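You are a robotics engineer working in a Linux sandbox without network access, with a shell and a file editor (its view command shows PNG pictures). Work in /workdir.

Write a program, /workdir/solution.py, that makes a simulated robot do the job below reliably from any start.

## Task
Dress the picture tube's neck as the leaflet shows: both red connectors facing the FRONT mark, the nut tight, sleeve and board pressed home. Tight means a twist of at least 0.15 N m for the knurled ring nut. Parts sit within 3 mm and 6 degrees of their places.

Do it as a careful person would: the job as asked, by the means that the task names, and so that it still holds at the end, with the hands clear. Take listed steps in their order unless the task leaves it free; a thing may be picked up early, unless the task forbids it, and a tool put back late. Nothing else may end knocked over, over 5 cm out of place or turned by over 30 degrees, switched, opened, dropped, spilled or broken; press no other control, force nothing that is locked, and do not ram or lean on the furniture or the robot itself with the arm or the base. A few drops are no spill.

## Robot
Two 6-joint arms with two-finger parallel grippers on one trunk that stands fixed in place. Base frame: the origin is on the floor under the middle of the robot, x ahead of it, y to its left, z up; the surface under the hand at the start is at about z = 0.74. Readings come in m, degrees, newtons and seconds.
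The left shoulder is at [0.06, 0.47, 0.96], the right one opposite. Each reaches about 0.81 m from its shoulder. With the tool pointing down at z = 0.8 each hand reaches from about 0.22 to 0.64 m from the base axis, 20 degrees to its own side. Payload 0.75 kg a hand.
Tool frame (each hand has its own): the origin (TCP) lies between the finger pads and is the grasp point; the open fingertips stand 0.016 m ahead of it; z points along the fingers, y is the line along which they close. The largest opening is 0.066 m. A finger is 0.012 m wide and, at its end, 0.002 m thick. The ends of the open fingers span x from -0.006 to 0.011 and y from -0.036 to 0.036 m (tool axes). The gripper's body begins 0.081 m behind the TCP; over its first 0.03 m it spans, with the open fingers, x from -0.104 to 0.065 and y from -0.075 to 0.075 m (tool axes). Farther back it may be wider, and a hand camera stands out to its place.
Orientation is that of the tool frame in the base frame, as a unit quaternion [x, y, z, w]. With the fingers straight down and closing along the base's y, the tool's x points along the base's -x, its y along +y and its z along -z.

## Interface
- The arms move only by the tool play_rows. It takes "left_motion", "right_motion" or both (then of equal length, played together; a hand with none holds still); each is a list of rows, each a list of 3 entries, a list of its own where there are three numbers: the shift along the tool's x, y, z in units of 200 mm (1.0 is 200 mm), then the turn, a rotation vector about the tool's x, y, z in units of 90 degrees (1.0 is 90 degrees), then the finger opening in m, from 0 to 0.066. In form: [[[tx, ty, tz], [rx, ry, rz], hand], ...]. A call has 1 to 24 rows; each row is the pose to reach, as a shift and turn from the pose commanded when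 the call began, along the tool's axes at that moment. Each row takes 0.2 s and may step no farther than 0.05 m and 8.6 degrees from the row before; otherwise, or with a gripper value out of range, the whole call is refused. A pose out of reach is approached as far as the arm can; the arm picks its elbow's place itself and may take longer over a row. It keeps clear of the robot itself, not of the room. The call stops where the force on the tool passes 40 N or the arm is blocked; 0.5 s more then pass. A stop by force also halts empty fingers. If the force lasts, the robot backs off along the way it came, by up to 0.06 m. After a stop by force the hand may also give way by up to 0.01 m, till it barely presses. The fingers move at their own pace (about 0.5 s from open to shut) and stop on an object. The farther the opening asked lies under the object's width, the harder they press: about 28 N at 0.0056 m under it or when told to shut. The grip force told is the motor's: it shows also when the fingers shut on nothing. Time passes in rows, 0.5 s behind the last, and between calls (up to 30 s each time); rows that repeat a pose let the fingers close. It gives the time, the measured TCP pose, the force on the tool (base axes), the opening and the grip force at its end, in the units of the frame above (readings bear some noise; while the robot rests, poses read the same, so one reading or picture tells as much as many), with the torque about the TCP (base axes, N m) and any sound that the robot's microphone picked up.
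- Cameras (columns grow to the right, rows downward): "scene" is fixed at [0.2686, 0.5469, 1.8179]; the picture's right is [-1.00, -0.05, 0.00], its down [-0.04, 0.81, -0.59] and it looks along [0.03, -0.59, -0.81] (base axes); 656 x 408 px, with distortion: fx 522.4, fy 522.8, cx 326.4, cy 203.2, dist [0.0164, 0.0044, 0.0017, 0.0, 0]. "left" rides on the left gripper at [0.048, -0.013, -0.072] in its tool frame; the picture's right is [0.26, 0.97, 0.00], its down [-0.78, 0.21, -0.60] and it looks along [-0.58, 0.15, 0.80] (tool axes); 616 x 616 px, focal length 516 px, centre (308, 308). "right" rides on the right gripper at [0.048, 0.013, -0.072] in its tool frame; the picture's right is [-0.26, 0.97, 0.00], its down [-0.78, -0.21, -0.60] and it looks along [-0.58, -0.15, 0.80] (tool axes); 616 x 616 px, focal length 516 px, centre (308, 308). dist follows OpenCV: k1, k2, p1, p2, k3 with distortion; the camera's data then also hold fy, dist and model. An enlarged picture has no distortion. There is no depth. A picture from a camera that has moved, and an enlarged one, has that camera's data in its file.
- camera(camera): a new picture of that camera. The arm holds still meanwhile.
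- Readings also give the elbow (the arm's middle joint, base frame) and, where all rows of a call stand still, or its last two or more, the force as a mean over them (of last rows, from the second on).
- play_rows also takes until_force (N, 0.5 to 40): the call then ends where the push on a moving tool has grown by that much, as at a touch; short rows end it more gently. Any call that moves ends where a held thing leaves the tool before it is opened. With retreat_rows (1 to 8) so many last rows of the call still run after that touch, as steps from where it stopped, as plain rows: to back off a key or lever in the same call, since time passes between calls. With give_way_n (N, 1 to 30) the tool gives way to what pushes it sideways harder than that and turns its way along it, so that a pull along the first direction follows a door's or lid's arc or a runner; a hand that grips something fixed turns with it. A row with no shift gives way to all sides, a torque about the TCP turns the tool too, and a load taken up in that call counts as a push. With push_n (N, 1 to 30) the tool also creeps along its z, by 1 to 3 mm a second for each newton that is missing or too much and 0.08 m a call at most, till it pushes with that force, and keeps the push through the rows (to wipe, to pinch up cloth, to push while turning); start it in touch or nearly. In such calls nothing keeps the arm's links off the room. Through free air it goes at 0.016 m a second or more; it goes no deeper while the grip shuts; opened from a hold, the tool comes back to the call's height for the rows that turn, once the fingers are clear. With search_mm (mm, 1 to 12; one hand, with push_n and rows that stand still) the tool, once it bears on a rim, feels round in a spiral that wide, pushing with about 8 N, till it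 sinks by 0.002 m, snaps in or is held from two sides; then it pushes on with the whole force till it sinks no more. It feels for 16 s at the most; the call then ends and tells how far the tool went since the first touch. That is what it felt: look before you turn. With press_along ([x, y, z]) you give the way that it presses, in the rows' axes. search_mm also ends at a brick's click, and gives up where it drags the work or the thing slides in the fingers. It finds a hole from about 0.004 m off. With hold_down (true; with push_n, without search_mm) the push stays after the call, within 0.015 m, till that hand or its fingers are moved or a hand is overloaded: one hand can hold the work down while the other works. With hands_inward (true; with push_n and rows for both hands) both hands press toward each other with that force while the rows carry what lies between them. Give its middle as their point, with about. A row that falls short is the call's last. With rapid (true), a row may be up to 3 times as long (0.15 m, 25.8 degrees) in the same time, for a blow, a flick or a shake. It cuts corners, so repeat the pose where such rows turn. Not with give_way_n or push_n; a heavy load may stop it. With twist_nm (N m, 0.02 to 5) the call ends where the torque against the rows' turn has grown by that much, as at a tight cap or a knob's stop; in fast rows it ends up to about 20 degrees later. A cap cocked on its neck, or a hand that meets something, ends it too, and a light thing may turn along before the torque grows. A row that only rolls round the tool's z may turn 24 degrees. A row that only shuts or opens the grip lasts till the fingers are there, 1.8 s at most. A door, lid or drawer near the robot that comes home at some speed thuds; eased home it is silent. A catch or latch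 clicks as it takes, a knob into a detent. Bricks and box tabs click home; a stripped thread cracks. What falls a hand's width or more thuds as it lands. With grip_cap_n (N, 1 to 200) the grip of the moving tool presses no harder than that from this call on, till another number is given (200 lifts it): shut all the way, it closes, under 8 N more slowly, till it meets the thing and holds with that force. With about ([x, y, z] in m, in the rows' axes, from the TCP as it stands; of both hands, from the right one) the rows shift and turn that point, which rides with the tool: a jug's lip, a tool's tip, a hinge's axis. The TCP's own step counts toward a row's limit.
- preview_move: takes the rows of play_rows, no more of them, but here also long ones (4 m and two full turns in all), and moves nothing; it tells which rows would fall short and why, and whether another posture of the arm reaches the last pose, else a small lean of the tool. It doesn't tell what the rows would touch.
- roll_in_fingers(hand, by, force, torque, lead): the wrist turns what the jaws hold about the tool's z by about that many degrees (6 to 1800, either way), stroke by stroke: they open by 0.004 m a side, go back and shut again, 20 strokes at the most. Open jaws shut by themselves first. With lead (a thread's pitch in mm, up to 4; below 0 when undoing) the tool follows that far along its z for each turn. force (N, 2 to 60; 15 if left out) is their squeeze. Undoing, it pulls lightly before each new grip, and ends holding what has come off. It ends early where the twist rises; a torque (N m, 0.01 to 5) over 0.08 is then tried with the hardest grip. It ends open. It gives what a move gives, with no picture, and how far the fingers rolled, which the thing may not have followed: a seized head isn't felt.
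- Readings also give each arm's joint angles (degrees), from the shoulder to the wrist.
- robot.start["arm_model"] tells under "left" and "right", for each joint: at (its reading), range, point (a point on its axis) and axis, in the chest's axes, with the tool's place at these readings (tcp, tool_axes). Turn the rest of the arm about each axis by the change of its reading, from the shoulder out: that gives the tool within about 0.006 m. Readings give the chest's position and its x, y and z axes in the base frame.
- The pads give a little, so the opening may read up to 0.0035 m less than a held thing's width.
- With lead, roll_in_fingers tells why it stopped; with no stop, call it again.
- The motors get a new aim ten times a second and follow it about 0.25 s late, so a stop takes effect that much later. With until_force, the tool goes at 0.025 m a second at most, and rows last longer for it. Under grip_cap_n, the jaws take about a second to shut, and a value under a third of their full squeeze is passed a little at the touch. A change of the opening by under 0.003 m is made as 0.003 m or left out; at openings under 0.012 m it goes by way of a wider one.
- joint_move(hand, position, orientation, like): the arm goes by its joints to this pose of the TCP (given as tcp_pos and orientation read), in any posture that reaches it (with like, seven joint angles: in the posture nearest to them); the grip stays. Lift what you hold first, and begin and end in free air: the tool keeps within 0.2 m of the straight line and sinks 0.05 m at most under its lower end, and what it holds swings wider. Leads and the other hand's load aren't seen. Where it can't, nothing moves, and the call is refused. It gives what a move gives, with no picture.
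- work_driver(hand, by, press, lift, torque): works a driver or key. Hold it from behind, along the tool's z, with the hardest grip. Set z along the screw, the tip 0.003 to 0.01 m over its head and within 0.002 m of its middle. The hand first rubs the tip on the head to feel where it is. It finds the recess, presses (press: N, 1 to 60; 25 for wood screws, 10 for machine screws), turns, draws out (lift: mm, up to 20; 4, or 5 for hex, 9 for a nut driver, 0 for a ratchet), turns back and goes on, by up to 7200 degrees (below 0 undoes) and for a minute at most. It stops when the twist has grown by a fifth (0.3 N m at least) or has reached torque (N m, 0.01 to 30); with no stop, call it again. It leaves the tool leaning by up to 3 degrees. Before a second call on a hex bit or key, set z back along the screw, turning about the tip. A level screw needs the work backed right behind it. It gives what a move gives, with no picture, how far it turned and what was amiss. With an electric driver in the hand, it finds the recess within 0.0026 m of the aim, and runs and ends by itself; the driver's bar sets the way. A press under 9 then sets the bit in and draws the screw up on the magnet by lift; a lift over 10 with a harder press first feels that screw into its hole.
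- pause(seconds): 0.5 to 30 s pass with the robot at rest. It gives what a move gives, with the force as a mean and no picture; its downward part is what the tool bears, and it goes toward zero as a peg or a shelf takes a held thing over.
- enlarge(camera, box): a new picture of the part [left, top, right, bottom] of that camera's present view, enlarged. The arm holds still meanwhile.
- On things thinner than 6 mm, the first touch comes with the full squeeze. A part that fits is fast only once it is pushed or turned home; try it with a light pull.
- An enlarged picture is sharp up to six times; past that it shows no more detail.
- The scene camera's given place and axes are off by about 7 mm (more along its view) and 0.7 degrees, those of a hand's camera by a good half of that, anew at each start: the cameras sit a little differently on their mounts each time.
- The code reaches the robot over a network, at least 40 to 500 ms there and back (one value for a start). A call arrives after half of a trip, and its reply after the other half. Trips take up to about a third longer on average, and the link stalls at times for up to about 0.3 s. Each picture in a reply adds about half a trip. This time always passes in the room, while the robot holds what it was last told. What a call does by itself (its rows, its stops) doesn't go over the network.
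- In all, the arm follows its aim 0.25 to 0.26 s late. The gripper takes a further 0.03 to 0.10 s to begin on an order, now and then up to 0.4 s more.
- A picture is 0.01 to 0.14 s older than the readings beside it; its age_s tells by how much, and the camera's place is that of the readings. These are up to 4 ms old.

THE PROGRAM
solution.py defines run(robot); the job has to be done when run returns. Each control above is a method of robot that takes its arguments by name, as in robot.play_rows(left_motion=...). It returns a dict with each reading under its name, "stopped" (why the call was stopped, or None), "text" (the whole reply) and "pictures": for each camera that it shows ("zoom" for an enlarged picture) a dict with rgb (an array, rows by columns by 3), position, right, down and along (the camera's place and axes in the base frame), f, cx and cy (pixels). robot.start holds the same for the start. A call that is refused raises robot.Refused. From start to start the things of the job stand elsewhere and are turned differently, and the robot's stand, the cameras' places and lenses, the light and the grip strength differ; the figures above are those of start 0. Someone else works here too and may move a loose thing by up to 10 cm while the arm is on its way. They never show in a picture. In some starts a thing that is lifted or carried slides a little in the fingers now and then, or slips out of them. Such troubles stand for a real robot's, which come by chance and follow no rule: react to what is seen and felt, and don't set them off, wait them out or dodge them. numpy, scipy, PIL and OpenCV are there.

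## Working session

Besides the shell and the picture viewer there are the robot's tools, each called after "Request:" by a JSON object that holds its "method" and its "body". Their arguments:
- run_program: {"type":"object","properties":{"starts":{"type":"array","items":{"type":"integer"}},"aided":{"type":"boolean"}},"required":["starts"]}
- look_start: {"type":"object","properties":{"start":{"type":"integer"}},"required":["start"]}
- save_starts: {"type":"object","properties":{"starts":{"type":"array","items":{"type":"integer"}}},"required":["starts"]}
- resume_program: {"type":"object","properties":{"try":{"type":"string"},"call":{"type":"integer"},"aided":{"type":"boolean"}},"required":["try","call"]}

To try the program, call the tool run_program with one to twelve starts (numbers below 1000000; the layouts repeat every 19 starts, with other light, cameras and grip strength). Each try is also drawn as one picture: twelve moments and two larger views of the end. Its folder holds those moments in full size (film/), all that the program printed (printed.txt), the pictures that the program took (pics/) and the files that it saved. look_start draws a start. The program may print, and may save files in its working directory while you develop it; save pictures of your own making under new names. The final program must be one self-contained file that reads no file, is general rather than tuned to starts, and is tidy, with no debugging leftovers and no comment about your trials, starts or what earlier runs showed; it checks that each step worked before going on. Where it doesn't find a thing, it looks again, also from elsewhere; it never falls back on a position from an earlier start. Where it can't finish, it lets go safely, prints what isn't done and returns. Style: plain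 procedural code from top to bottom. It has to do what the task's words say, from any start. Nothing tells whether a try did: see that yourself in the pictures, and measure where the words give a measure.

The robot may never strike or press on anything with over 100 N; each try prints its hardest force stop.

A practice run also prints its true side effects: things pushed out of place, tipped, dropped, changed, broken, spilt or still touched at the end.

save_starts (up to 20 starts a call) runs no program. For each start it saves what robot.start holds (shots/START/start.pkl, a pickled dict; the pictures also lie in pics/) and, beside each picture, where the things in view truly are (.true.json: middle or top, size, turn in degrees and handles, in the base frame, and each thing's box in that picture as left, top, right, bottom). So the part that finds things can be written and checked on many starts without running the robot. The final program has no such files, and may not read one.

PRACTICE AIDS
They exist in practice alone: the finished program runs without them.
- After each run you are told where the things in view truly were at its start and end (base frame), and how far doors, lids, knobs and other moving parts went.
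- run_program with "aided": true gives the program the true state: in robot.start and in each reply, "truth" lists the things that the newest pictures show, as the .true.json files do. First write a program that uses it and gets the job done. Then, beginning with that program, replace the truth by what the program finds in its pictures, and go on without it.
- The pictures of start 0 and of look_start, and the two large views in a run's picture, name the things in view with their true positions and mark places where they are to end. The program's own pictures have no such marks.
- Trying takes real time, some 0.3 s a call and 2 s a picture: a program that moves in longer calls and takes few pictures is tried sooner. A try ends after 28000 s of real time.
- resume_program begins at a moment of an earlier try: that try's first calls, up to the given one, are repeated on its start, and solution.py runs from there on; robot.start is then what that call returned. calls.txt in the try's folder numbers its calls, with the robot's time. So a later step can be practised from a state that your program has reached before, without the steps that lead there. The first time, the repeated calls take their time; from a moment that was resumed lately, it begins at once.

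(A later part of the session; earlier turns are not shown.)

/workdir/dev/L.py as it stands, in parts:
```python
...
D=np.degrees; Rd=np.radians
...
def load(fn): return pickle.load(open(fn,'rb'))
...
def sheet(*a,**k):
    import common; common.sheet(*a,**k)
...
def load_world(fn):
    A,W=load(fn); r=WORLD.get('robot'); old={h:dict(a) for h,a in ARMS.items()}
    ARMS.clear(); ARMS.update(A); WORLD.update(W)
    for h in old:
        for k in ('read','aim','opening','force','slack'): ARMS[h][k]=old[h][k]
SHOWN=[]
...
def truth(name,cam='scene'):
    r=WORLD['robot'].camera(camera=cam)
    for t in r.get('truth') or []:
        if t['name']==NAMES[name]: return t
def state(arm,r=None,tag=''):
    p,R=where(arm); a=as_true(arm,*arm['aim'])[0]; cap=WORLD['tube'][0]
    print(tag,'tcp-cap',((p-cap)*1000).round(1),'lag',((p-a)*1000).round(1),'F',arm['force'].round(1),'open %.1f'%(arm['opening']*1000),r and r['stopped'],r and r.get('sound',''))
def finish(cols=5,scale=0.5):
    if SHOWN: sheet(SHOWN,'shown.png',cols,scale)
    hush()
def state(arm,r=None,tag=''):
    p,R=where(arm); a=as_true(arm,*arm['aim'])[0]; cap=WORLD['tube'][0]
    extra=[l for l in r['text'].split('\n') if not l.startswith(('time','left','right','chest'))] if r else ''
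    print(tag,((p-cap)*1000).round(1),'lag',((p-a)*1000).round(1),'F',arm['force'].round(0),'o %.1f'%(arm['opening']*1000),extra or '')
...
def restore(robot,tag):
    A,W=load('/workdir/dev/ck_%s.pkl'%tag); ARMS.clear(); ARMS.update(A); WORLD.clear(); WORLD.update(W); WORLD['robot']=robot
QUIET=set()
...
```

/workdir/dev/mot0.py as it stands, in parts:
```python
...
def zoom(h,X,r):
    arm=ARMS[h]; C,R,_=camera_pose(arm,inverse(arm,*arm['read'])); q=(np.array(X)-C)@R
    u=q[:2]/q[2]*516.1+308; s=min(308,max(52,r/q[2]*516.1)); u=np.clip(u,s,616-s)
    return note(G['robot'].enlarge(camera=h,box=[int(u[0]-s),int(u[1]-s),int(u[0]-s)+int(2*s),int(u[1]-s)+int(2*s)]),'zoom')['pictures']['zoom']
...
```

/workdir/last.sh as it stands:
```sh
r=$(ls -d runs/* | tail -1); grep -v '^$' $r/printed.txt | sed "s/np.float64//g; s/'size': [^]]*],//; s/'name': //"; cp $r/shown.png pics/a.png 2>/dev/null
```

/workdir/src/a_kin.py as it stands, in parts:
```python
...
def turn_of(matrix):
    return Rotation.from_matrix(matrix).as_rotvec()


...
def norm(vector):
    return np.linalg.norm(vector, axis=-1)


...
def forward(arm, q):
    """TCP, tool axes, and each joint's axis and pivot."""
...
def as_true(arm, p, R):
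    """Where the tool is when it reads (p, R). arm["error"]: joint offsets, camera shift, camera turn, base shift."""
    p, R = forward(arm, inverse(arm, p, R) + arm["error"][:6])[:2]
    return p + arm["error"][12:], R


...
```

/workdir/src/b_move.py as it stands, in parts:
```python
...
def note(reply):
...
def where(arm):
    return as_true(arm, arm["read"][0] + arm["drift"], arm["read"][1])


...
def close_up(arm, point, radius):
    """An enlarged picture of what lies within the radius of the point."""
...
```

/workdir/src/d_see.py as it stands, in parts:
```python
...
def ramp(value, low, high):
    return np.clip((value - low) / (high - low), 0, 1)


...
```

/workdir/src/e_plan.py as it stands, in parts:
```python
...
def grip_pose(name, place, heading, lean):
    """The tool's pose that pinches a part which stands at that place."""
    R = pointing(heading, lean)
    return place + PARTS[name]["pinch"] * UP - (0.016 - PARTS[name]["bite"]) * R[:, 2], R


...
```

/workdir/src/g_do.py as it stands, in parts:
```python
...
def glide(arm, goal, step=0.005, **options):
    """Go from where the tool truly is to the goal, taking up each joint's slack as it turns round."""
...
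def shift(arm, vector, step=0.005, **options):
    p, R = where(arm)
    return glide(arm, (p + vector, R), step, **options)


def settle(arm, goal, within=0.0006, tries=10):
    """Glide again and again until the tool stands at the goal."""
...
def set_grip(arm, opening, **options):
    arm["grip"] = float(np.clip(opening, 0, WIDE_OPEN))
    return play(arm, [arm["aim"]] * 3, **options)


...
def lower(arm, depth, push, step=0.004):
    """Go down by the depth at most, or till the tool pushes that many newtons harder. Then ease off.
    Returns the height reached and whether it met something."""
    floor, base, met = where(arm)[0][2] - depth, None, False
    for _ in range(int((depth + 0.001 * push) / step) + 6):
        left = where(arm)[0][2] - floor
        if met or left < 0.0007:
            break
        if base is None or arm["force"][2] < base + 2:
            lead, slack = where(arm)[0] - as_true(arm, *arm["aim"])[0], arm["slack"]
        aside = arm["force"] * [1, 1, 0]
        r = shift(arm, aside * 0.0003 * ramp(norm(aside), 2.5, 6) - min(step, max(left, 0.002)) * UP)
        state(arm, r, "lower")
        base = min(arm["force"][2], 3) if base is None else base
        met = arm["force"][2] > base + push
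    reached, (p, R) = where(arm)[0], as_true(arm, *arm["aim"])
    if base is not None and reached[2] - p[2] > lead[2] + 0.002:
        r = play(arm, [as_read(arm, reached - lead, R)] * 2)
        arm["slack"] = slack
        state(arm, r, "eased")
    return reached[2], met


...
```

View /workdir/pics/a.png

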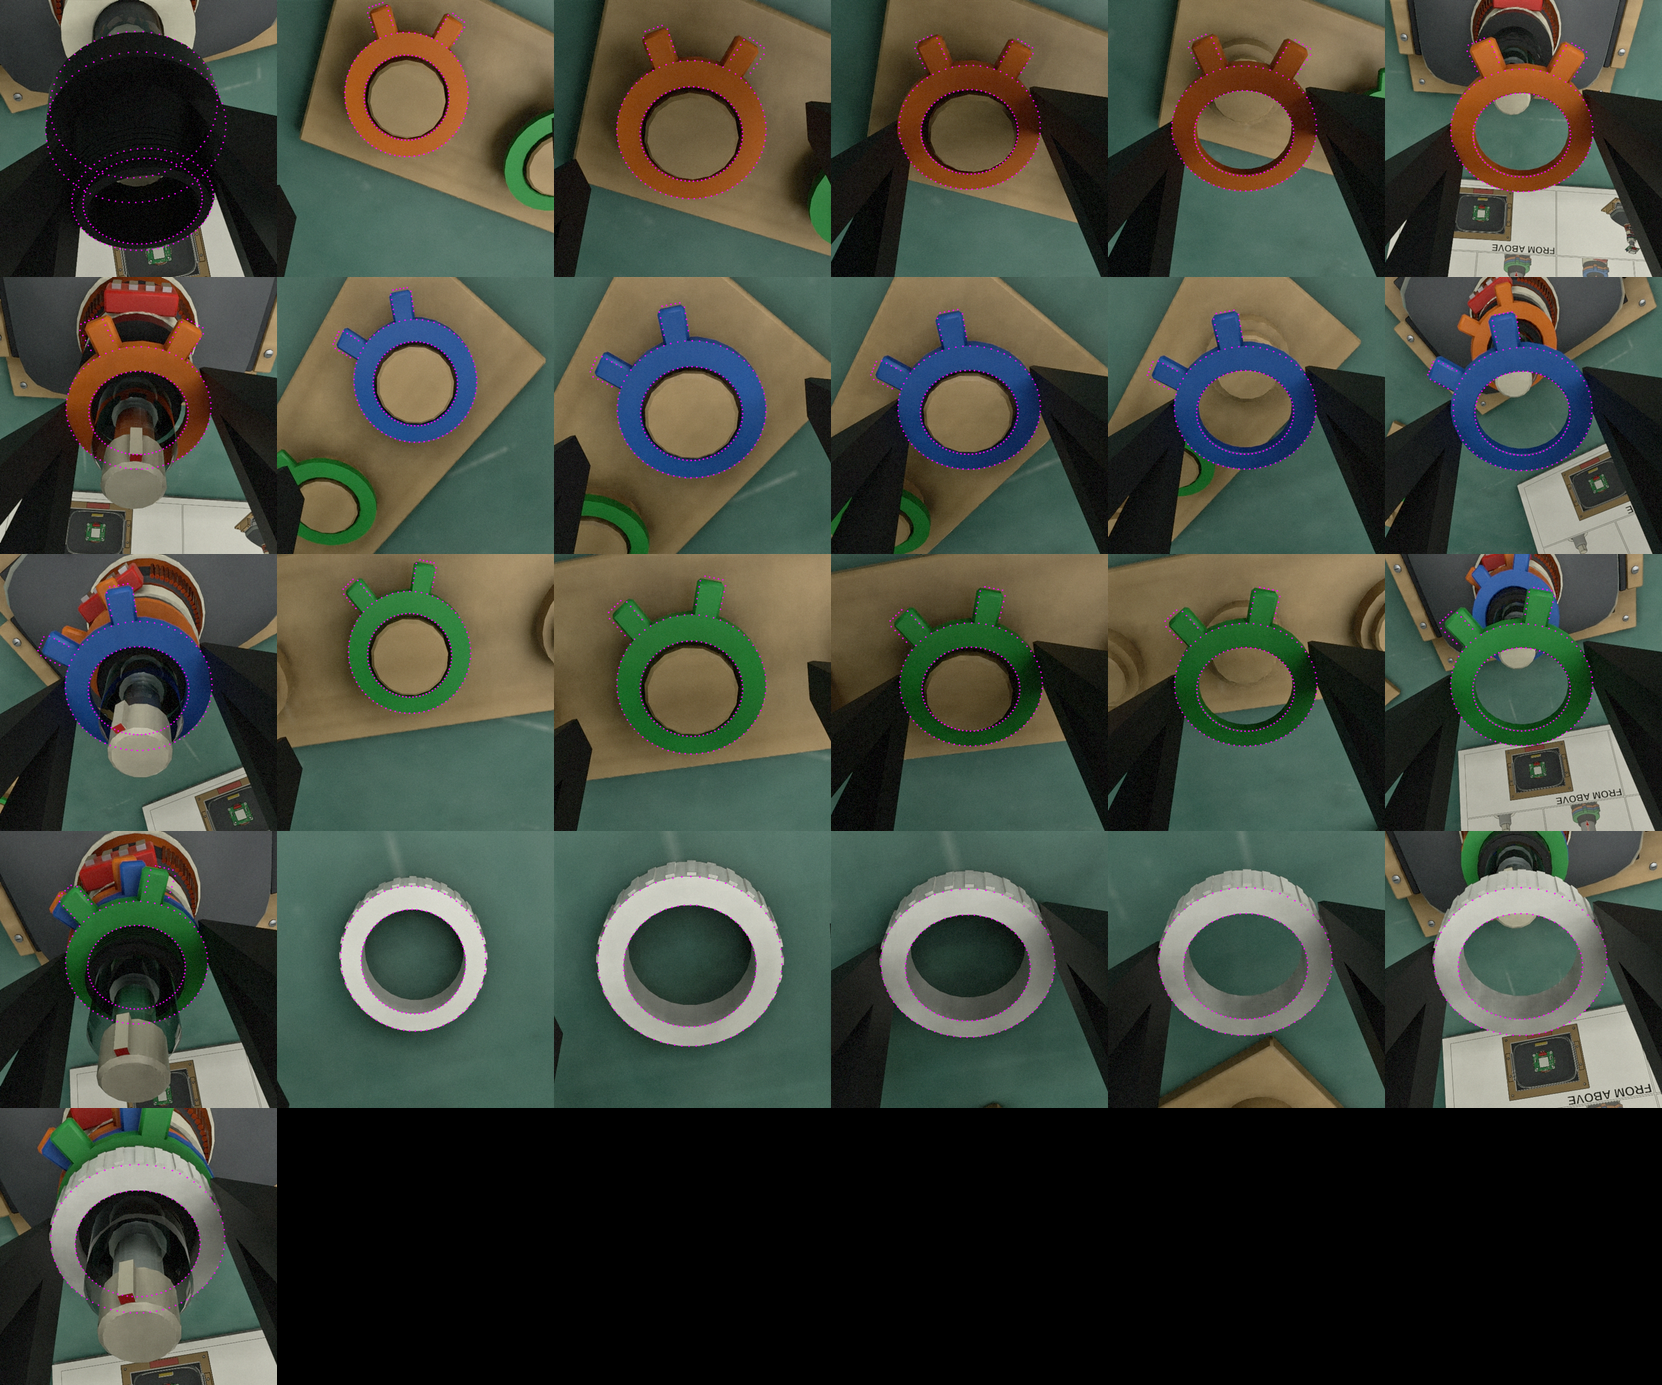

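```bash
cd /workdir; sh last.sh | sed '/=====/,$d' | sed -n '/leg sleeve right/,$p' | head -14 | cut -c1-220; cd dev; python - <<'E'
from L import *
import glob
f=sorted(glob.glob('../runs/022_start21/pics/*zoom.png')); print([x[-12:-9] for x in f])
g=lambda fn:(255*(cv2.imread(fn)[...,::-1]/255)**0.45).astype(np.uint8)
sheet([g(x) for x in f[11:17]],'../pics/a.png',3,0.8)
E
```

```text
leg sleeve right lean 7 turn 150 cost 4 None
  inspect sleeve moved [-0.8 -0.1  0.4] [-0. -0. -0.] votes 0.79 agree 0.57
  inspect sleeve moved [-0.1  0.2 -0.6] [-0. -0.  0.] votes 0.43 agree 0.32
grip 0.0269 26.6 [2.2 3.6 3.3]
  held sleeve [ 2.2  0.2 28.6] moved [ 0.5  0.9 -0.1] [-0.1  0.4  0. ] agree 0.53
heaved [-147.8  156.9 -177. ] lag [ -0.8  -2.5 -10.9] F [ 3.  5. -3.] o 26.9 
lifted [-148.2  156.2 -143.4] lag [ -1.8  -4.3 -13.8] F [ 1.  1. -4.] o 26.9 
  held sleeve [ 2.1  0.3 28.6] moved [-0.1  0.1  0. ] [-0.1 -0.1  0. ] agree 0.64
  held sleeve [ 2.1  0.3 28.5] moved [ 0.   0.  -0.1] [ 0.  -0.1 -0. ] agree 0.64
lower [ 0.7 -0.8  8.2] lag [-0.2  0.4  4.1] F [-1. -1.  5.] o 27.3 ['stops so far: 1, the hardest at 48 N']
lower [ 0.9 -0.8  8.1] lag [0.  0.4 8. ] F [-4. -2. 12.] o 27.3 ['stops so far: 1, the hardest at 48 N']
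lower [ 0.7 -0.9  7.9] lag [ 0.9  0.2 11.8] F [-5. -5. 17.] o 27.3 ['stops so far: 1, the hardest at 48 N']
lower [ 0.6 -1.3  7.8] lag [2.2 1.  6.5] F [-1. -0. 10.] o 27.3 ['stops so far: 1, the hardest at 48 N']
lower [ 0.4 -1.3  7. ] lag [ 2.4  1.4 19.6] F [-6. -6. 23.] o 27.3 ['stops so far: 1, the hardest at 48 N']
['004', '009', '013', '017', '021', '037', '050', '055', '062', '065', '070', '087', '089', '096', '100', '104', '118', '127', '131', '136', '140', '142', '160', '169', '172', '177', '180', '182', '200', '209', '212', '217', '220', '222', '243', '252', '255', '259', '263', '265', '277']
```

View /workdir/pics/a.png

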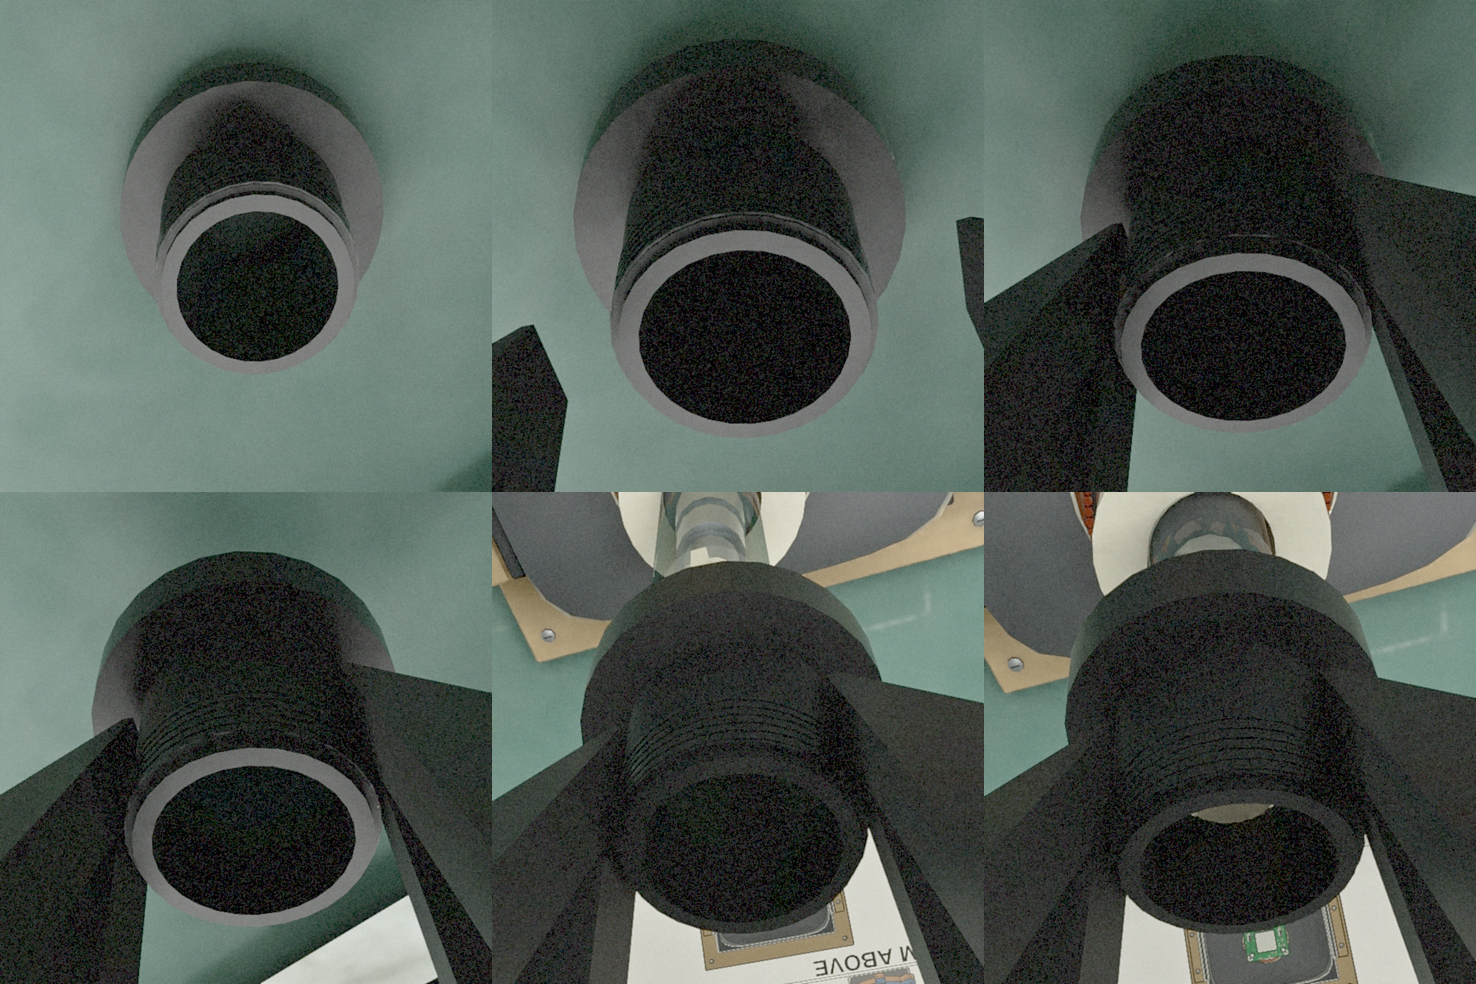

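```bash
cd /workdir/dev; python - <<'E'
from L import *
load_world('w21.pkl'); arm=ARMS['right']
q0,rec=load('../runs/019_start21/h.pkl')[0]
a=np.array([forward(arm,q0+r[6:12])[0] for r in rec]); b=np.array([forward(arm,q0+r[12:18])[0] for r in rec])
d=(b-a)*1000; print(d.T.round(1)); print(d.std(0),np.diff(d,axis=0).std(0))
w=np.array([D(turn_of(forward(arm,q0+r[12:18])[1]@forward(arm,q0+r[6:12])[1].T)) for r in rec]); print(w.mean(0),w.std(0))
E
```

```text
[[-0.6 -0.3 -0.1 -0.1 -0.  -0.2 -0.4 -0.4 -0.5 -0.1 -0.5 -0.4  0.4 -0.6 -0.4 -0.4 -0.4 -0.4 -0.5 -0.4 -0.4 -0.5 -0.4 -0.4  0.4 -0.5 -0.6 -0.5 -0.4 -0.4 -0.7 -0.2 -0.3
  -0.6 -0.3 -0.4 -0.4 -0.4 -0.3 -0.3 -1.  -0.7 -0.8 -0.9 -0.6 -0.7]
 [ 0.6  0.4  0.7  0.5  0.5  0.6  0.7  0.8  0.5  0.5  0.3  0.3  0.4  0.4  1.   0.5  0.5  0.7  0.4  0.5  1.   0.7  0.7  0.6  0.6  0.6  0.4  0.5  0.5  0.8  0.2  0.6  0.2
   0.5  0.7  0.7  0.6  0.3  0.6  0.5  0.1  0.8  0.5  1.   0.5  0.5]
 [ 0.2  0.2  0.1  0.4  0.3 -0.2  0.1  0.3  0.3  0.2  0.2  0.4  1.1  0.3  0.3  0.3  0.4  0.3  0.4  0.3  0.4 -0.   0.4  0.4  1.4  0.3  0.3  0.3  0.1  0.4  0.2  0.2  0.4
   0.2  0.3  0.3 -0.   0.2  0.2 -0.  -0.7  0.2  0.1 -0.1  0.   0.4]]
[0.2558 0.1976 0.2952] [0.3255 0.2919 0.3802]
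[0.0032 0.0182 0.0432] [0.0501 0.0671 0.0469]
```

```bash
cd /workdir; grep pause runs/022_start21/calls.txt; python - <<'E'
s=open('src/g_do.py').read()
s=s.replace('''        aside = arm["force"] * [1, 1, 0]
        r = shift(arm, aside * 0.0003 * ramp(norm(aside), 2.5, 6) - min(step, max(left, 0.002)) * UP)
''','''        r = shift(arm, -min(step, max(left, 0.002)) * UP)
''')
open('src/g_do.py','w').write(s)
s=open('dev/L.py').read()
s=s.replace("('time','left','right','chest')","('time','left','right','chest','stops so')")
open('dev/L.py','w').write(s)
E
cat > solution.py <<'E'
import sys; sys.path.insert(0,'/workdir/dev')
from L import *
def run(robot):
    restore(robot,'nut'); arm=ARMS['right']; held=WORLD['held']; name='nut'; cap=WORLD['tube'][0]
    try:
        h,met=lower(arm,0.03,3,0.003)
        for k in range(7):
            r=note(robot.roll_in_fingers(hand='right',by=240,force=15,torque=0.25,lead=1.5)); arm['aim']=arm['read']
            state(arm,r,'rolled'); print(r['right_torque'],r['time'],r['right_joint angles'],[k for k in r if not k.startswith(('left','right'))] if k==0 else '')
            print(truth(name))
            SHOWN.append(close_up(arm,cap-0.035*UP,0.04)['rgb'])
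        print(truth('green ring'),truth('sleeve'),truth('yoke'))
    finally: finish(4,0.45)
E
```

```text
240 349.1 s pause
```

Request:
{"method": "resume_program", "body": {"try": "022_start21", "call": 240, "aided": true}}

```text
start 21: the program ran to its end; ended at 568 s after 28 calls; force stops 1, the hardest at 48 N; side effects: wj ring is still touched; picture: runs/023_start21/film.png
truly, at the start (base frame, m): deflection yoke middle [0.529, -0.083, 0.763], turned 114.0 degrees; purity ring middle [0.542, -0.504, 0.76], turned -51.0 degrees; four-pole ring middle [0.487, -0.381, 0.76], turned -86.0 degrees; six-pole ring middle [0.514, -0.443, 0.76], turned -61.0 degrees; magnet sleeve middle [0.441, 0.066, 0.756], turned -76.0 degrees; knurled ring nut middle [0.383, -0.359, 0.745], turned -124.0 degrees; neck board middle [0.355, 0.025, 0.754], turned -116.0 degrees
truly, at the end (base frame, m): deflection yoke middle [0.409, -0.16, 0.856], turned -90.0 degrees; purity ring middle [0.411, -0.161, 0.891], turned 66.0 degrees; four-pole ring middle [0.407, -0.156, 0.896], turned -165.0 degrees; six-pole ring middle [0.407, -0.156, 0.9], turned -165.0 degrees; magnet sleeve middle [0.408, -0.16, 0.896], turned -49.0 degrees; knurled ring nut middle [0.408, -0.16, 0.909], turned 66.0 degrees; neck board middle [0.355, 0.025, 0.754], turned -116.0 degrees; leaflet middle [0.723, -0.093, 0.873], turned -91.0 degrees; peg board middle [0.518, -0.441, 0.752], turned -66.0 degrees
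```

```bash
cd /workdir; sh last.sh
```

```text
lower [ -0.2  -0.7 -15. ] lag [1.3 1.2 5.6] F [0. 1. 1.] o 39.8 
lower [ -0.5  -0.3 -17.7] lag [1.  1.7 5.9] F [-0.  0.  2.] o 39.8 
lower [ -0.3  -0.5 -21.3] lag [1.2 1.5 5.3] F [0. 0. 2.] o 39.8 
lower [  0.1  -0.6 -23.1] lag [1.7 1.4 6.5] F [-0.  0.  6.] o 39.8 
rolled [  4.3  -6.6 -17.2] lag [-0.2  0.4 -0.2] F [4. 3. 1.] o 65.9 ['fingers rolled: 240.0', 'strokes: 3']
[-0.05, 0.14, 0.0] 382.5 [40.6, 24.1, 0.0, 81.5, 0.4, 74.6, 96.8] ['stopped', 'text', 'time', 'chest position', 'chest axes', 'stops so far', 'fingers rolled', 'strokes', 'truth', 'pictures']
{'knurled ring nut', 'centre': [0.408, -0.16, 0.91],  'yaw': -4.0, 'tilt': 0, 'foot_top_z': [0.905, 0.916]}
rolled [  1.4  -0.5 -33. ] lag [-0.3  0.7  0.4] F [ 1. -1.  1.] o 65.9 ['fingers rolled: 240.0', 'strokes: 4']
[-0.05, 0.08, 0.0] 448.9 [41.1, 25.4, 0.0, 82.7, 1.0, 72.3, 83.3] 
{'knurled ring nut', 'centre': [0.408, -0.16, 0.909],  'yaw': 109.0, 'tilt': 0, 'foot_top_z': [0.904, 0.915]}
rolled [  0.3  -0.5 -35.1] lag [-0.3  0.5  0.1] F [-1. -0.  1.] o 65.9 ['fingers rolled: 240.0', 'strokes: 2']
[-0.07, 0.08, 0.02] 472.1 [41.1, 25.8, 0.0, 82.4, 1.2, 72.7, 142.1] 
{'knurled ring nut', 'centre': [0.408, -0.16, 0.909],  'yaw': 109.0, 'tilt': 0, 'foot_top_z': [0.904, 0.915]}
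rolled [  4.2  -2.8 -41.1] lag [-0.2  0.9  0.3] F [3. 4. 0.] o 65.1 ['fingers rolled: 240.0', 'strokes: 2']
[-0.13, 0.06, 0.04] 498.2 [40.5, 26.6, 0.0, 82.4, 1.4, 72.3, 151.6] 
{'knurled ring nut', 'centre': [0.408, -0.16, 0.909],  'yaw': 75.0, 'tilt': 0, 'foot_top_z': [0.903, 0.914]}
rolled [  4.7   0.5 -43.8] lag [-0.3  0.8 -0. ] F [-4. -4. -1.] o 65.5 ['fingers rolled: 240.0', 'strokes: 3']
[0.1, -0.06, -0.02] 537.2 [40.8, 26.6, 0.0, 82.8, 1.4, 71.0, 39.3] 
{'knurled ring nut', 'centre': [0.408, -0.16, 0.909],  'yaw': 66.0, 'tilt': 0, 'foot_top_z': [0.903, 0.914]}
rolled [  2.    0.3 -45.8] lag [-0.4  0.2  0.5] F [-2. -1. -0.] o 45.2 ['fingers rolled: 110.0', 'strokes: 2', 'stopped: the grip shut on nothing']
[0.13, -0.05, 0.01] 563.2 [41.5, 26.5, 0.0, 83.5, 0.2, 70.3, -30.3] 
{'knurled ring nut', 'centre': [0.408, -0.16, 0.909],  'yaw': 66.0, 'tilt': 0, 'foot_top_z': [0.903, 0.914]}
rolled [  1.9   0.8 -45.9] lag [-0.3  0.6  0.5] F [-2. -2. -1.] o 45.2 ['fingers rolled: 0.0', 'strokes: 0', 'stopped: the jaws are shut, and hold nothing']
[0.13, -0.04, 0.01] 566.0 [41.5, 26.5, 0.0, 83.5, 0.3, 70.4, -30.3] 
{'knurled ring nut', 'centre': [0.408, -0.16, 0.909],  'yaw': 66.0, 'tilt': 0, 'foot_top_z': [0.903, 0.914]}
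{'six-pole ring', 'centre': [0.407, -0.156, 0.9],  'yaw': -165.0, 'tilt': 1, 'foot_top_z': [0.897, 0.902]} {'name': 'magnet sleeve', 'centre': [0.408, -0.16, 0.896], 'size': [0.042, 0.042, 0.032], 'yaw': -49.0, 'tilt': 0, 'foot_top_z': [0.88, 0.912]} {'name': 'deflection yoke', 'centre': [0.409, -0.16, 0.856], 'size': [0.062, 0.062, 0.047], 'yaw': -90.0, 'tilt': 0, 'foot_top_z': [0.833, 0.88]}
```

View /workdir/pics/a.png

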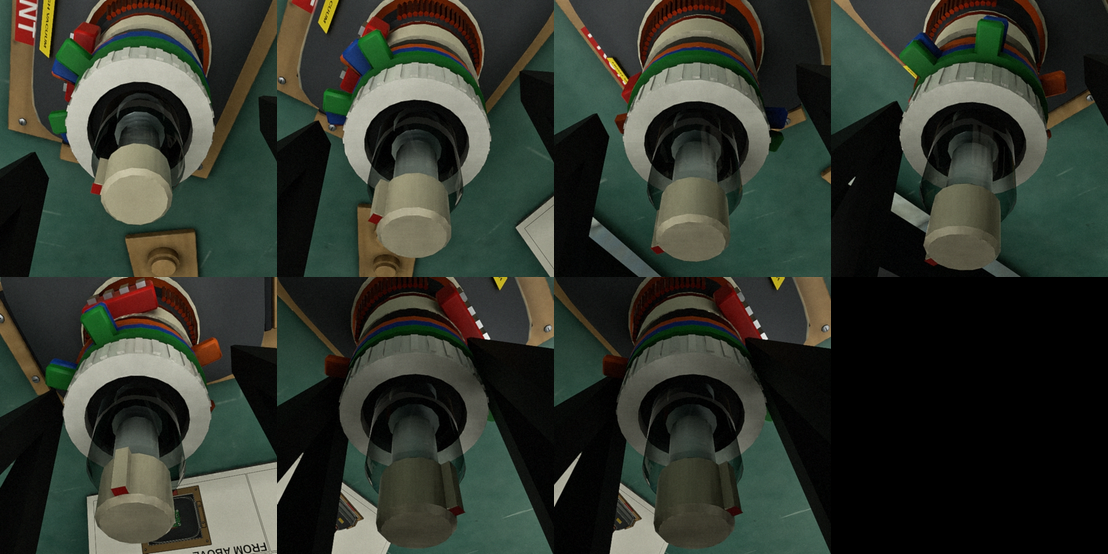

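```bash
cd /workdir; cat > solution.py <<'E'
import sys; sys.path.insert(0,'/workdir/dev')
from L import *
def run(robot):
    restore(robot,'nut'); arm=ARMS['right']; held=WORLD['held']; name='nut'; cap=WORLD['tube'][0]; QUIET.add('settle')
    try:
        h,met=lower(arm,0.03,3,0.003)
        bearing=np.arctan2(*(cap-arm['shoulder'])[1::-1]); place=cap-0.0435*UP
        pose=lambda a:grip_pose('nut',place,bearing+Rd(a),0)
        tight=0
        for k in range(10):
            set_grip(arm,0.052)
            glide(arm,pose(80)); state(arm,tag='back'); settle(arm,pose(80),0.001,3)
            r=set_grip(arm,0.031); state(arm,r,'grip'); a=80; out=[]
            while a>-80:
                d=(2 if tight else 16); a-=d
                p,R=where(arm); r=glide(arm,(p,rz(-Rd(d))@R))
                tq=r['right_torque'][2]; lag=D(turn_of(as_true(arm,*arm['aim'])[1]@where(arm)[1].T))[2]
                out.append('%.2f/%.1f'%(tq,lag))
                if 'heard' in r: out.append(r['heard'])
                if tq>0.08 or tight: 
                    tight+=1; out[-1]+='/%.0f'%(truth(name)['yaw'])
                if tight>40: break
            print(*out); state(arm,r,'turned'); print(truth(name),truth('green ring')['yaw'])
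            SHOWN.append(close_up(arm,cap-0.035*UP,0.04)['rgb'])
            if tight>40: break
        print(truth('green ring'),truth('sleeve'),truth('yoke'))
    finally: finish(4,0.45)
E
```

```text
(no output)
```

Request:
{"method": "resume_program", "body": {"try": "022_start21", "call": 240, "aided": true}}

```text
start 21: the program ran to its end; ended at 563 s after 193 calls; force stops 0; side effects: wj ring nut is still touched; picture: runs/024_start21/film.png
truly, at the start (base frame, m): deflection yoke middle [0.529, -0.083, 0.763], turned 114.0 degrees; purity ring middle [0.542, -0.504, 0.76], turned -51.0 degrees; four-pole ring middle [0.487, -0.381, 0.76], turned -86.0 degrees; six-pole ring middle [0.514, -0.443, 0.76], turned -61.0 degrees; magnet sleeve middle [0.441, 0.066, 0.756], turned -76.0 degrees; knurled ring nut middle [0.383, -0.359, 0.745], turned -124.0 degrees; neck board middle [0.355, 0.025, 0.754], turned -116.0 degrees
truly, at the end (base frame, m): deflection yoke middle [0.409, -0.16, 0.856], turned -90.0 degrees; purity ring middle [0.404, -0.162, 0.891], turned -76.0 degrees; four-pole ring middle [0.405, -0.16, 0.895], turned -78.0 degrees; six-pole ring middle [0.405, -0.16, 0.899], turned -90.0 degrees; magnet sleeve middle [0.408, -0.16, 0.896], turned -49.0 degrees; knurled ring nut middle [0.408, -0.16, 0.907], turned 2.0 degrees; leaflet middle [0.723, -0.093, 0.873], turned -91.0 degrees; peg board middle [0.518, -0.441, 0.752], turned -66.0 degrees
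```

```bash
cd /workdir; sh last.sh
```

```text
lower [ -0.2  -0.7 -15. ] lag [1.3 1.2 5.6] F [0. 1. 1.] o 39.8 
lower [ -0.5  -0.3 -17.7] lag [1.  1.7 5.9] F [-0.  0.  2.] o 39.8 
lower [ -0.3  -0.5 -21.3] lag [1.2 1.5 5.3] F [0. 0. 2.] o 39.8 
lower [  0.1  -0.6 -23.1] lag [1.7 1.4 6.5] F [-0.  0.  6.] o 39.8 
back [ -0.2   1.1 -27.3] lag [0.4 0.4 1.4] F [-2. -2.  0.] o 51.9 
grip [  0.1  -0.4 -24.9] lag [0.4 1.1 1.4] F [-2. -3.  1.] o 39.8 
0.00/-0.6 0.03/-0.2 0.07/-0.2 0.03/-0.3 0.05/-0.3 0.05/-0.3 0.06/-0.3 0.03/-0.5 0.04/-0.4 0.04/-0.3
turned [  0.2  -0.8 -25.5] lag [ 0.8  0.2 -7.3] F [ 3.  2. -5.] o 39.8 
{'knurled ring nut', 'centre': [0.408, -0.16, 0.91],  'yaw': 76.0, 'tilt': 0, 'foot_top_z': [0.905, 0.916]} -90.0
back [ -0.8   0.5 -25.4] lag [-0.4  0.8  1.5] F [-3. -3.  0.] o 51.5 
grip [ -0.5   0.4 -25.1] lag [-1.   2.1 -4.3] F [-2. -1. -0.] o 38.6 
0.02/-0.6 0.05/-0.5 -0.01/-0.4 0.04/-0.5 0.01/-0.2 0.02/-0.4 0.01/-0.5 0.01/-0.4 0.04/-0.1 0.01/-0.3
turned [  0.5  -0.8 -25.7] lag [ 0.2  0.5 -2.2] F [-1.  1. -2.] o 38.6 
{'knurled ring nut', 'centre': [0.408, -0.16, 0.91],  'yaw': -84.0, 'tilt': 0, 'foot_top_z': [0.904, 0.915]} -90.0
back [ -0.7   0.8 -23.9] lag [-0.7  0.3  1.9] F [-3. -2. -0.] o 51.9 
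grip [ -0.    0.1 -24.4] lag [-1.7  1.5  2.1] F [-5. -5.  1.] o 39.8 
0.02/-0.4 0.05/-0.5 0.05/-0.5 0.04/-0.6 0.02/-0.7 0.05/-0.7 0.06/-0.5 0.07/-0.4 0.05/-0.4 0.01/-0.4
turned [  0.5  -0.6 -25. ] lag [-0.7  0.4 -5. ] F [1. 2. 1.] o 39.8 
{'knurled ring nut', 'centre': [0.408, -0.16, 0.909],  'yaw': 117.0, 'tilt': 0, 'foot_top_z': [0.903, 0.915]} -90.0
back [  1.1   0.2 -25. ] lag [ 0.6  0.7 -7.3] F [ 3.  2. -2.] o 51.9 
grip [ -0.2  -0.3 -24.6] lag [ 1.5  0.3 -7.6] F [ 5.  4. -0.] o 39.8 
0.04/-0.3 0.03/-0.3 0.04/-0.2 0.04/-0.3 0.07/-0.6 0.05/-0.3 0.05/-0.7 0.01/-0.3 0.06/-0.2 0.04/-0.1
turned [ -0.   -0.6 -25.3] lag [ 0.8  0.1 -7.2] F [ 4.  3. -0.] o 39.8 
{'knurled ring nut', 'centre': [0.408, -0.16, 0.908],  'yaw': -43.0, 'tilt': 0, 'foot_top_z': [0.903, 0.914]} -90.0
back [ -2.4   1.4 -23.5] lag [-1.1  0.4 -9.1] F [ 1.  1. -2.] o 51.9 
grip [  0.5  -1.1 -24.8] lag [-1.3  1.2  2.1] F [-2. -2.  3.] o 38.6 
0.07/-0.6 0.06/-0.5 0.05/-0.5 0.05/-0.4 0.00/-0.2 0.06/-0.6 0.05/-0.8 0.04/-0.9 -0.01/-0.3 0.02/-0.7
turned [ -0.9   0.4 -25.3] lag [-1.9  1.7 -7.2] F [ 1.  1. -5.] o 38.6 
{'knurled ring nut', 'centre': [0.408, -0.16, 0.908],  'yaw': 158.0, 'tilt': 0, 'foot_top_z': [0.902, 0.913]} -90.0
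back [  1.6   0.2 -25.9] lag [0.2 0.9 0.5] F [-2. -2. -0.] o 51.5 
grip [ -0.   -0.8 -23.9] lag [ 1.1 -0.3 -7.1] F [3. 3. 0.] o 39.4 
0.00/-0.1 0.04/-0.4 0.01/-0.2 0.03/-0.6 0.09/-0.5/80 0.03/-0.2/77 0.08/-0.6/76 0.03/-0.5/74 0.06/-0.6/72 0.03/-0.4/70 0.04/-0.6/68 0.04/-0.3/66 0.03/-0.5/64 0.06/-0.2/62 0.06/-0.4/60 0.03/-0.4/58 0.04/-0.5/56 -0.01/-0.1/54 0.04/-0.6/52 0.06/-0.4/50 0.03/-0.3/48 0.08/-0.7/47 0.03/-0.5/45 0.07/-0.5/43 0.05/-0.3/41 0.04/-0.5/39 0.01/-0.6/37 0.03/-0.5/35 0.02/-0.3/33 0.06/-0.4/31 0.04/-0.3/29 0.05/-0.3/27 0.04/-0.6/25 0.04/-0.4/23 0.05/-0.2/21 0.02/-0.5/19 0.06/-0.5/18 0.03/-0.6/16 0.06/-0.5/14 0.05/-0.4/12 0.04/-0.4/10 0.06/-0.4/8 0.07/-0.1/6 0.02/-0.3/4 0.00/-0.2/2
turned [ -0.3  -0.4 -24.8] lag [ 0.9  0.8 -2.3] F [4. 2. 2.] o 39.0 
{'knurled ring nut', 'centre': [0.408, -0.16, 0.907],  'yaw': 2.0, 'tilt': 0, 'foot_top_z': [0.901, 0.913]} -90.0
{'six-pole ring', 'centre': [0.405, -0.16, 0.899],  'yaw': -90.0, 'tilt': 0, 'foot_top_z': [0.897, 0.901]} {'name': 'magnet sleeve', 'centre': [0.408, -0.16, 0.896], 'size': [0.042, 0.042, 0.032], 'yaw': -49.0, 'tilt': 0, 'foot_top_z': [0.88, 0.912]} {'name': 'deflection yoke', 'centre': [0.409, -0.16, 0.856], 'size': [0.062, 0.062, 0.047], 'yaw': -90.0, 'tilt': 0, 'foot_top_z': [0.833, 0.88]}
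```

```bash
cd /workdir; sed -i 's/if tq>0.08 or tight/if tq>0.13 or tight/; s/d=(2 if tight else 16)/d=(2 if tight else 8 if k>4 else 40)/; s/tight>40/tight>30/g' solution.py; sed -i "s/state(arm,tag='back'); //; s/state(arm,r,'grip'); //" solution.py
```

```text
(no output)
```

Request:
{"method": "resume_program", "body": {"try": "022_start21", "call": 240, "aided": true}}

```text
start 21: the program ran to its end; ended at 616 s after 218 calls; force stops 0; side effects: wj ring nut is still touched; picture: runs/025_start21/film.png
truly, at the start (base frame, m): deflection yoke middle [0.529, -0.083, 0.763], turned 114.0 degrees; purity ring middle [0.542, -0.504, 0.76], turned -51.0 degrees; four-pole ring middle [0.487, -0.381, 0.76], turned -86.0 degrees; six-pole ring middle [0.514, -0.443, 0.76], turned -61.0 degrees; magnet sleeve middle [0.441, 0.066, 0.756], turned -76.0 degrees; knurled ring nut middle [0.383, -0.359, 0.745], turned -124.0 degrees; neck board middle [0.355, 0.025, 0.754], turned -116.0 degrees
truly, at the end (base frame, m): deflection yoke middle [0.409, -0.16, 0.856], turned -90.0 degrees; purity ring middle [0.404, -0.161, 0.891], turned -76.0 degrees; four-pole ring middle [0.405, -0.16, 0.895], turned -79.0 degrees; six-pole ring middle [0.405, -0.16, 0.899], turned -92.0 degrees; magnet sleeve middle [0.408, -0.16, 0.896], turned -50.0 degrees; knurled ring nut middle [0.408, -0.16, 0.907], turned 41.0 degrees; neck board middle [0.355, 0.025, 0.754], turned -116.0 degrees; leaflet middle [0.723, -0.093, 0.873], turned -91.0 degrees; peg board middle [0.518, -0.441, 0.752], turned -66.0 degrees
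```

```bash
cd /workdir; sh last.sh | tail -n +5
```

```text
-0.01/-0.1 0.02/-0.3 0.00/-0.3 0.01/-0.4
turned [  0.1  -0.9 -22.9] lag [0.3 1.3 1.8] F [1. 1. 1.] o 39.8 
{'knurled ring nut', 'centre': [0.408, -0.161, 0.912],  'yaw': 76.0, 'tilt': 0, 'foot_top_z': [0.906, 0.918]} -90.0
0.04/-0.3 0.02/-0.3 0.05/-0.7 0.04/-0.4
turned [  0.4  -0.7 -25.9] lag [-0.3  0.7 -6.5] F [ 2.  1. -1.] o 38.6 
{'knurled ring nut', 'centre': [0.408, -0.16, 0.91],  'yaw': -83.0, 'tilt': 0, 'foot_top_z': [0.905, 0.916]} -90.0
0.07/-0.7 0.08/-0.7 0.05/-0.4 0.07/-0.5
turned [ -0.   -0.2 -24.1] lag [-0.6  1.3  2.2] F [-3. -3.  1.] o 39.8 
{'knurled ring nut', 'centre': [0.408, -0.16, 0.91],  'yaw': 117.0, 'tilt': 0, 'foot_top_z': [0.904, 0.915]} -90.0
0.00/-0.6 0.01/-0.1 0.07/-0.4 0.06/-0.6
turned [  0.9  -0.7 -25.1] lag [-0.  -0.2 -1.7] F [-2. -3.  0.] o 39.8 
{'knurled ring nut', 'centre': [0.408, -0.16, 0.909],  'yaw': -43.0, 'tilt': 0, 'foot_top_z': [0.904, 0.915]} -90.0
0.02/-0.6 0.04/-0.5 0.04/-0.7 0.03/-0.4
turned [  0.3  -0.8 -24.7] lag [-0.6  1.4  1.2] F [-3. -4.  0.] o 38.6 
{'knurled ring nut', 'centre': [0.408, -0.16, 0.908],  'yaw': 158.0, 'tilt': 0, 'foot_top_z': [0.903, 0.914]} -90.0
0.03/-0.5 0.02/-0.3 0.03/-0.8 0.05/-0.6 0.03/-0.5 0.05/-0.6 0.03/-0.1 -0.02/-0.1 0.05/-0.3 0.04/-0.3 0.04/-0.3 0.04/-0.1 0.04/-0.2 0.06/-0.2 0.02/-0.0 -0.01/-0.0 0.04/-0.6 0.04/-0.4 0.06/-0.6 0.07/-0.6
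turned [  0.4  -0.4 -25.7] lag [ 0.5  0.7 -2.2] F [-1. -2. -8.] o 39.8 
{'knurled ring nut', 'centre': [0.408, -0.16, 0.908],  'yaw': -1.0, 'tilt': 0, 'foot_top_z': [0.902, 0.913]} -90.0
0.02/-0.7 0.09/-0.9 0.03/-0.7 0.05/-0.2 0.00/-0.3 0.05/-0.3 0.02/-0.4 0.02/-0.6 0.03/-0.2 0.00/-0.4 0.06/-0.1 0.04/-0.3 0.05/-0.1 0.04/-0.2 0.04/-0.2 0.03/-0.0 0.03/-0.2 0.02/0.1 0.03/-0.3 0.04/-0.2
turned [  0.9  -1.1 -26.8] lag [ 1.5  0.  -0.6] F [-2. -2. -4.] o 39.8 
{'knurled ring nut', 'centre': [0.408, -0.16, 0.907],  'yaw': -161.0, 'tilt': 0, 'foot_top_z': [0.902, 0.913]} -90.0
0.01/-0.4 0.02/-0.1 0.06/-0.4 0.05/-0.5 0.05/-0.2 0.02/-0.1 0.08/-0.6 0.02/-0.5 0.04/-0.2 0.05/-0.2 0.05/-0.4 0.03/-0.5 0.10/-0.6 0.11/-0.7 0.16/-1.0/79 0.15/-1.4/78 0.22/-1.7/76 0.28/-1.9/74 0.27/-1.9/72 0.32/-2.0/70 0.38/-2.3/69 0.37/-2.7/67 0.44/-3.0/65 0.46/-2.8/63 0.51/-3.2/62 0.55/-3.4/60 0.58/-3.6/58 0.59/-4.0/56 0.63/-4.0/54 0.68/-4.4/53 0.66/-4.6/51 0.73/-4.8/50 0.75/-5.1/48 0.80/-5.2/47 0.85/-5.7/45
turned [  0.7  -1.1 -24.6] lag [-0.1 -0.6  2. ] F [-1. -2.  5.] o 38.6 
{'knurled ring nut', 'centre': [0.408, -0.16, 0.907],  'yaw': 45.0, 'tilt': 0, 'foot_top_z': [0.901, 0.912]} -91.0
0.23/-2.1/45 0.45/-3.5/45 0.64/-4.3/45 0.70/-5.1/45 0.81/-5.8/45 0.83/-6.1/44 0.88/-6.2/42 0.91/-6.2/41 0.76/-5.7/41 0.73/-5.1/41
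turned [  0.7  -0.9 -23.4] lag [-0.   1.7  1.7] F [-1. -4.  3.] o 39.4 
{'knurled ring nut', 'centre': [0.408, -0.16, 0.907],  'yaw': 41.0, 'tilt': 0, 'foot_top_z': [0.901, 0.912]} -92.0
{'six-pole ring', 'centre': [0.405, -0.16, 0.899],  'yaw': -92.0, 'tilt': 0, 'foot_top_z': [0.897, 0.901]} {'name': 'magnet sleeve', 'centre': [0.408, -0.16, 0.896], 'size': [0.042, 0.042, 0.032], 'yaw': -50.0, 'tilt': 0, 'foot_top_z': [0.88, 0.912]} {'name': 'deflection yoke', 'centre': [0.409, -0.16, 0.856], 'size': [0.062, 0.062, 0.047], 'yaw': -90.0, 'tilt': 0, 'foot_top_z': [0.833, 0.88]}
```

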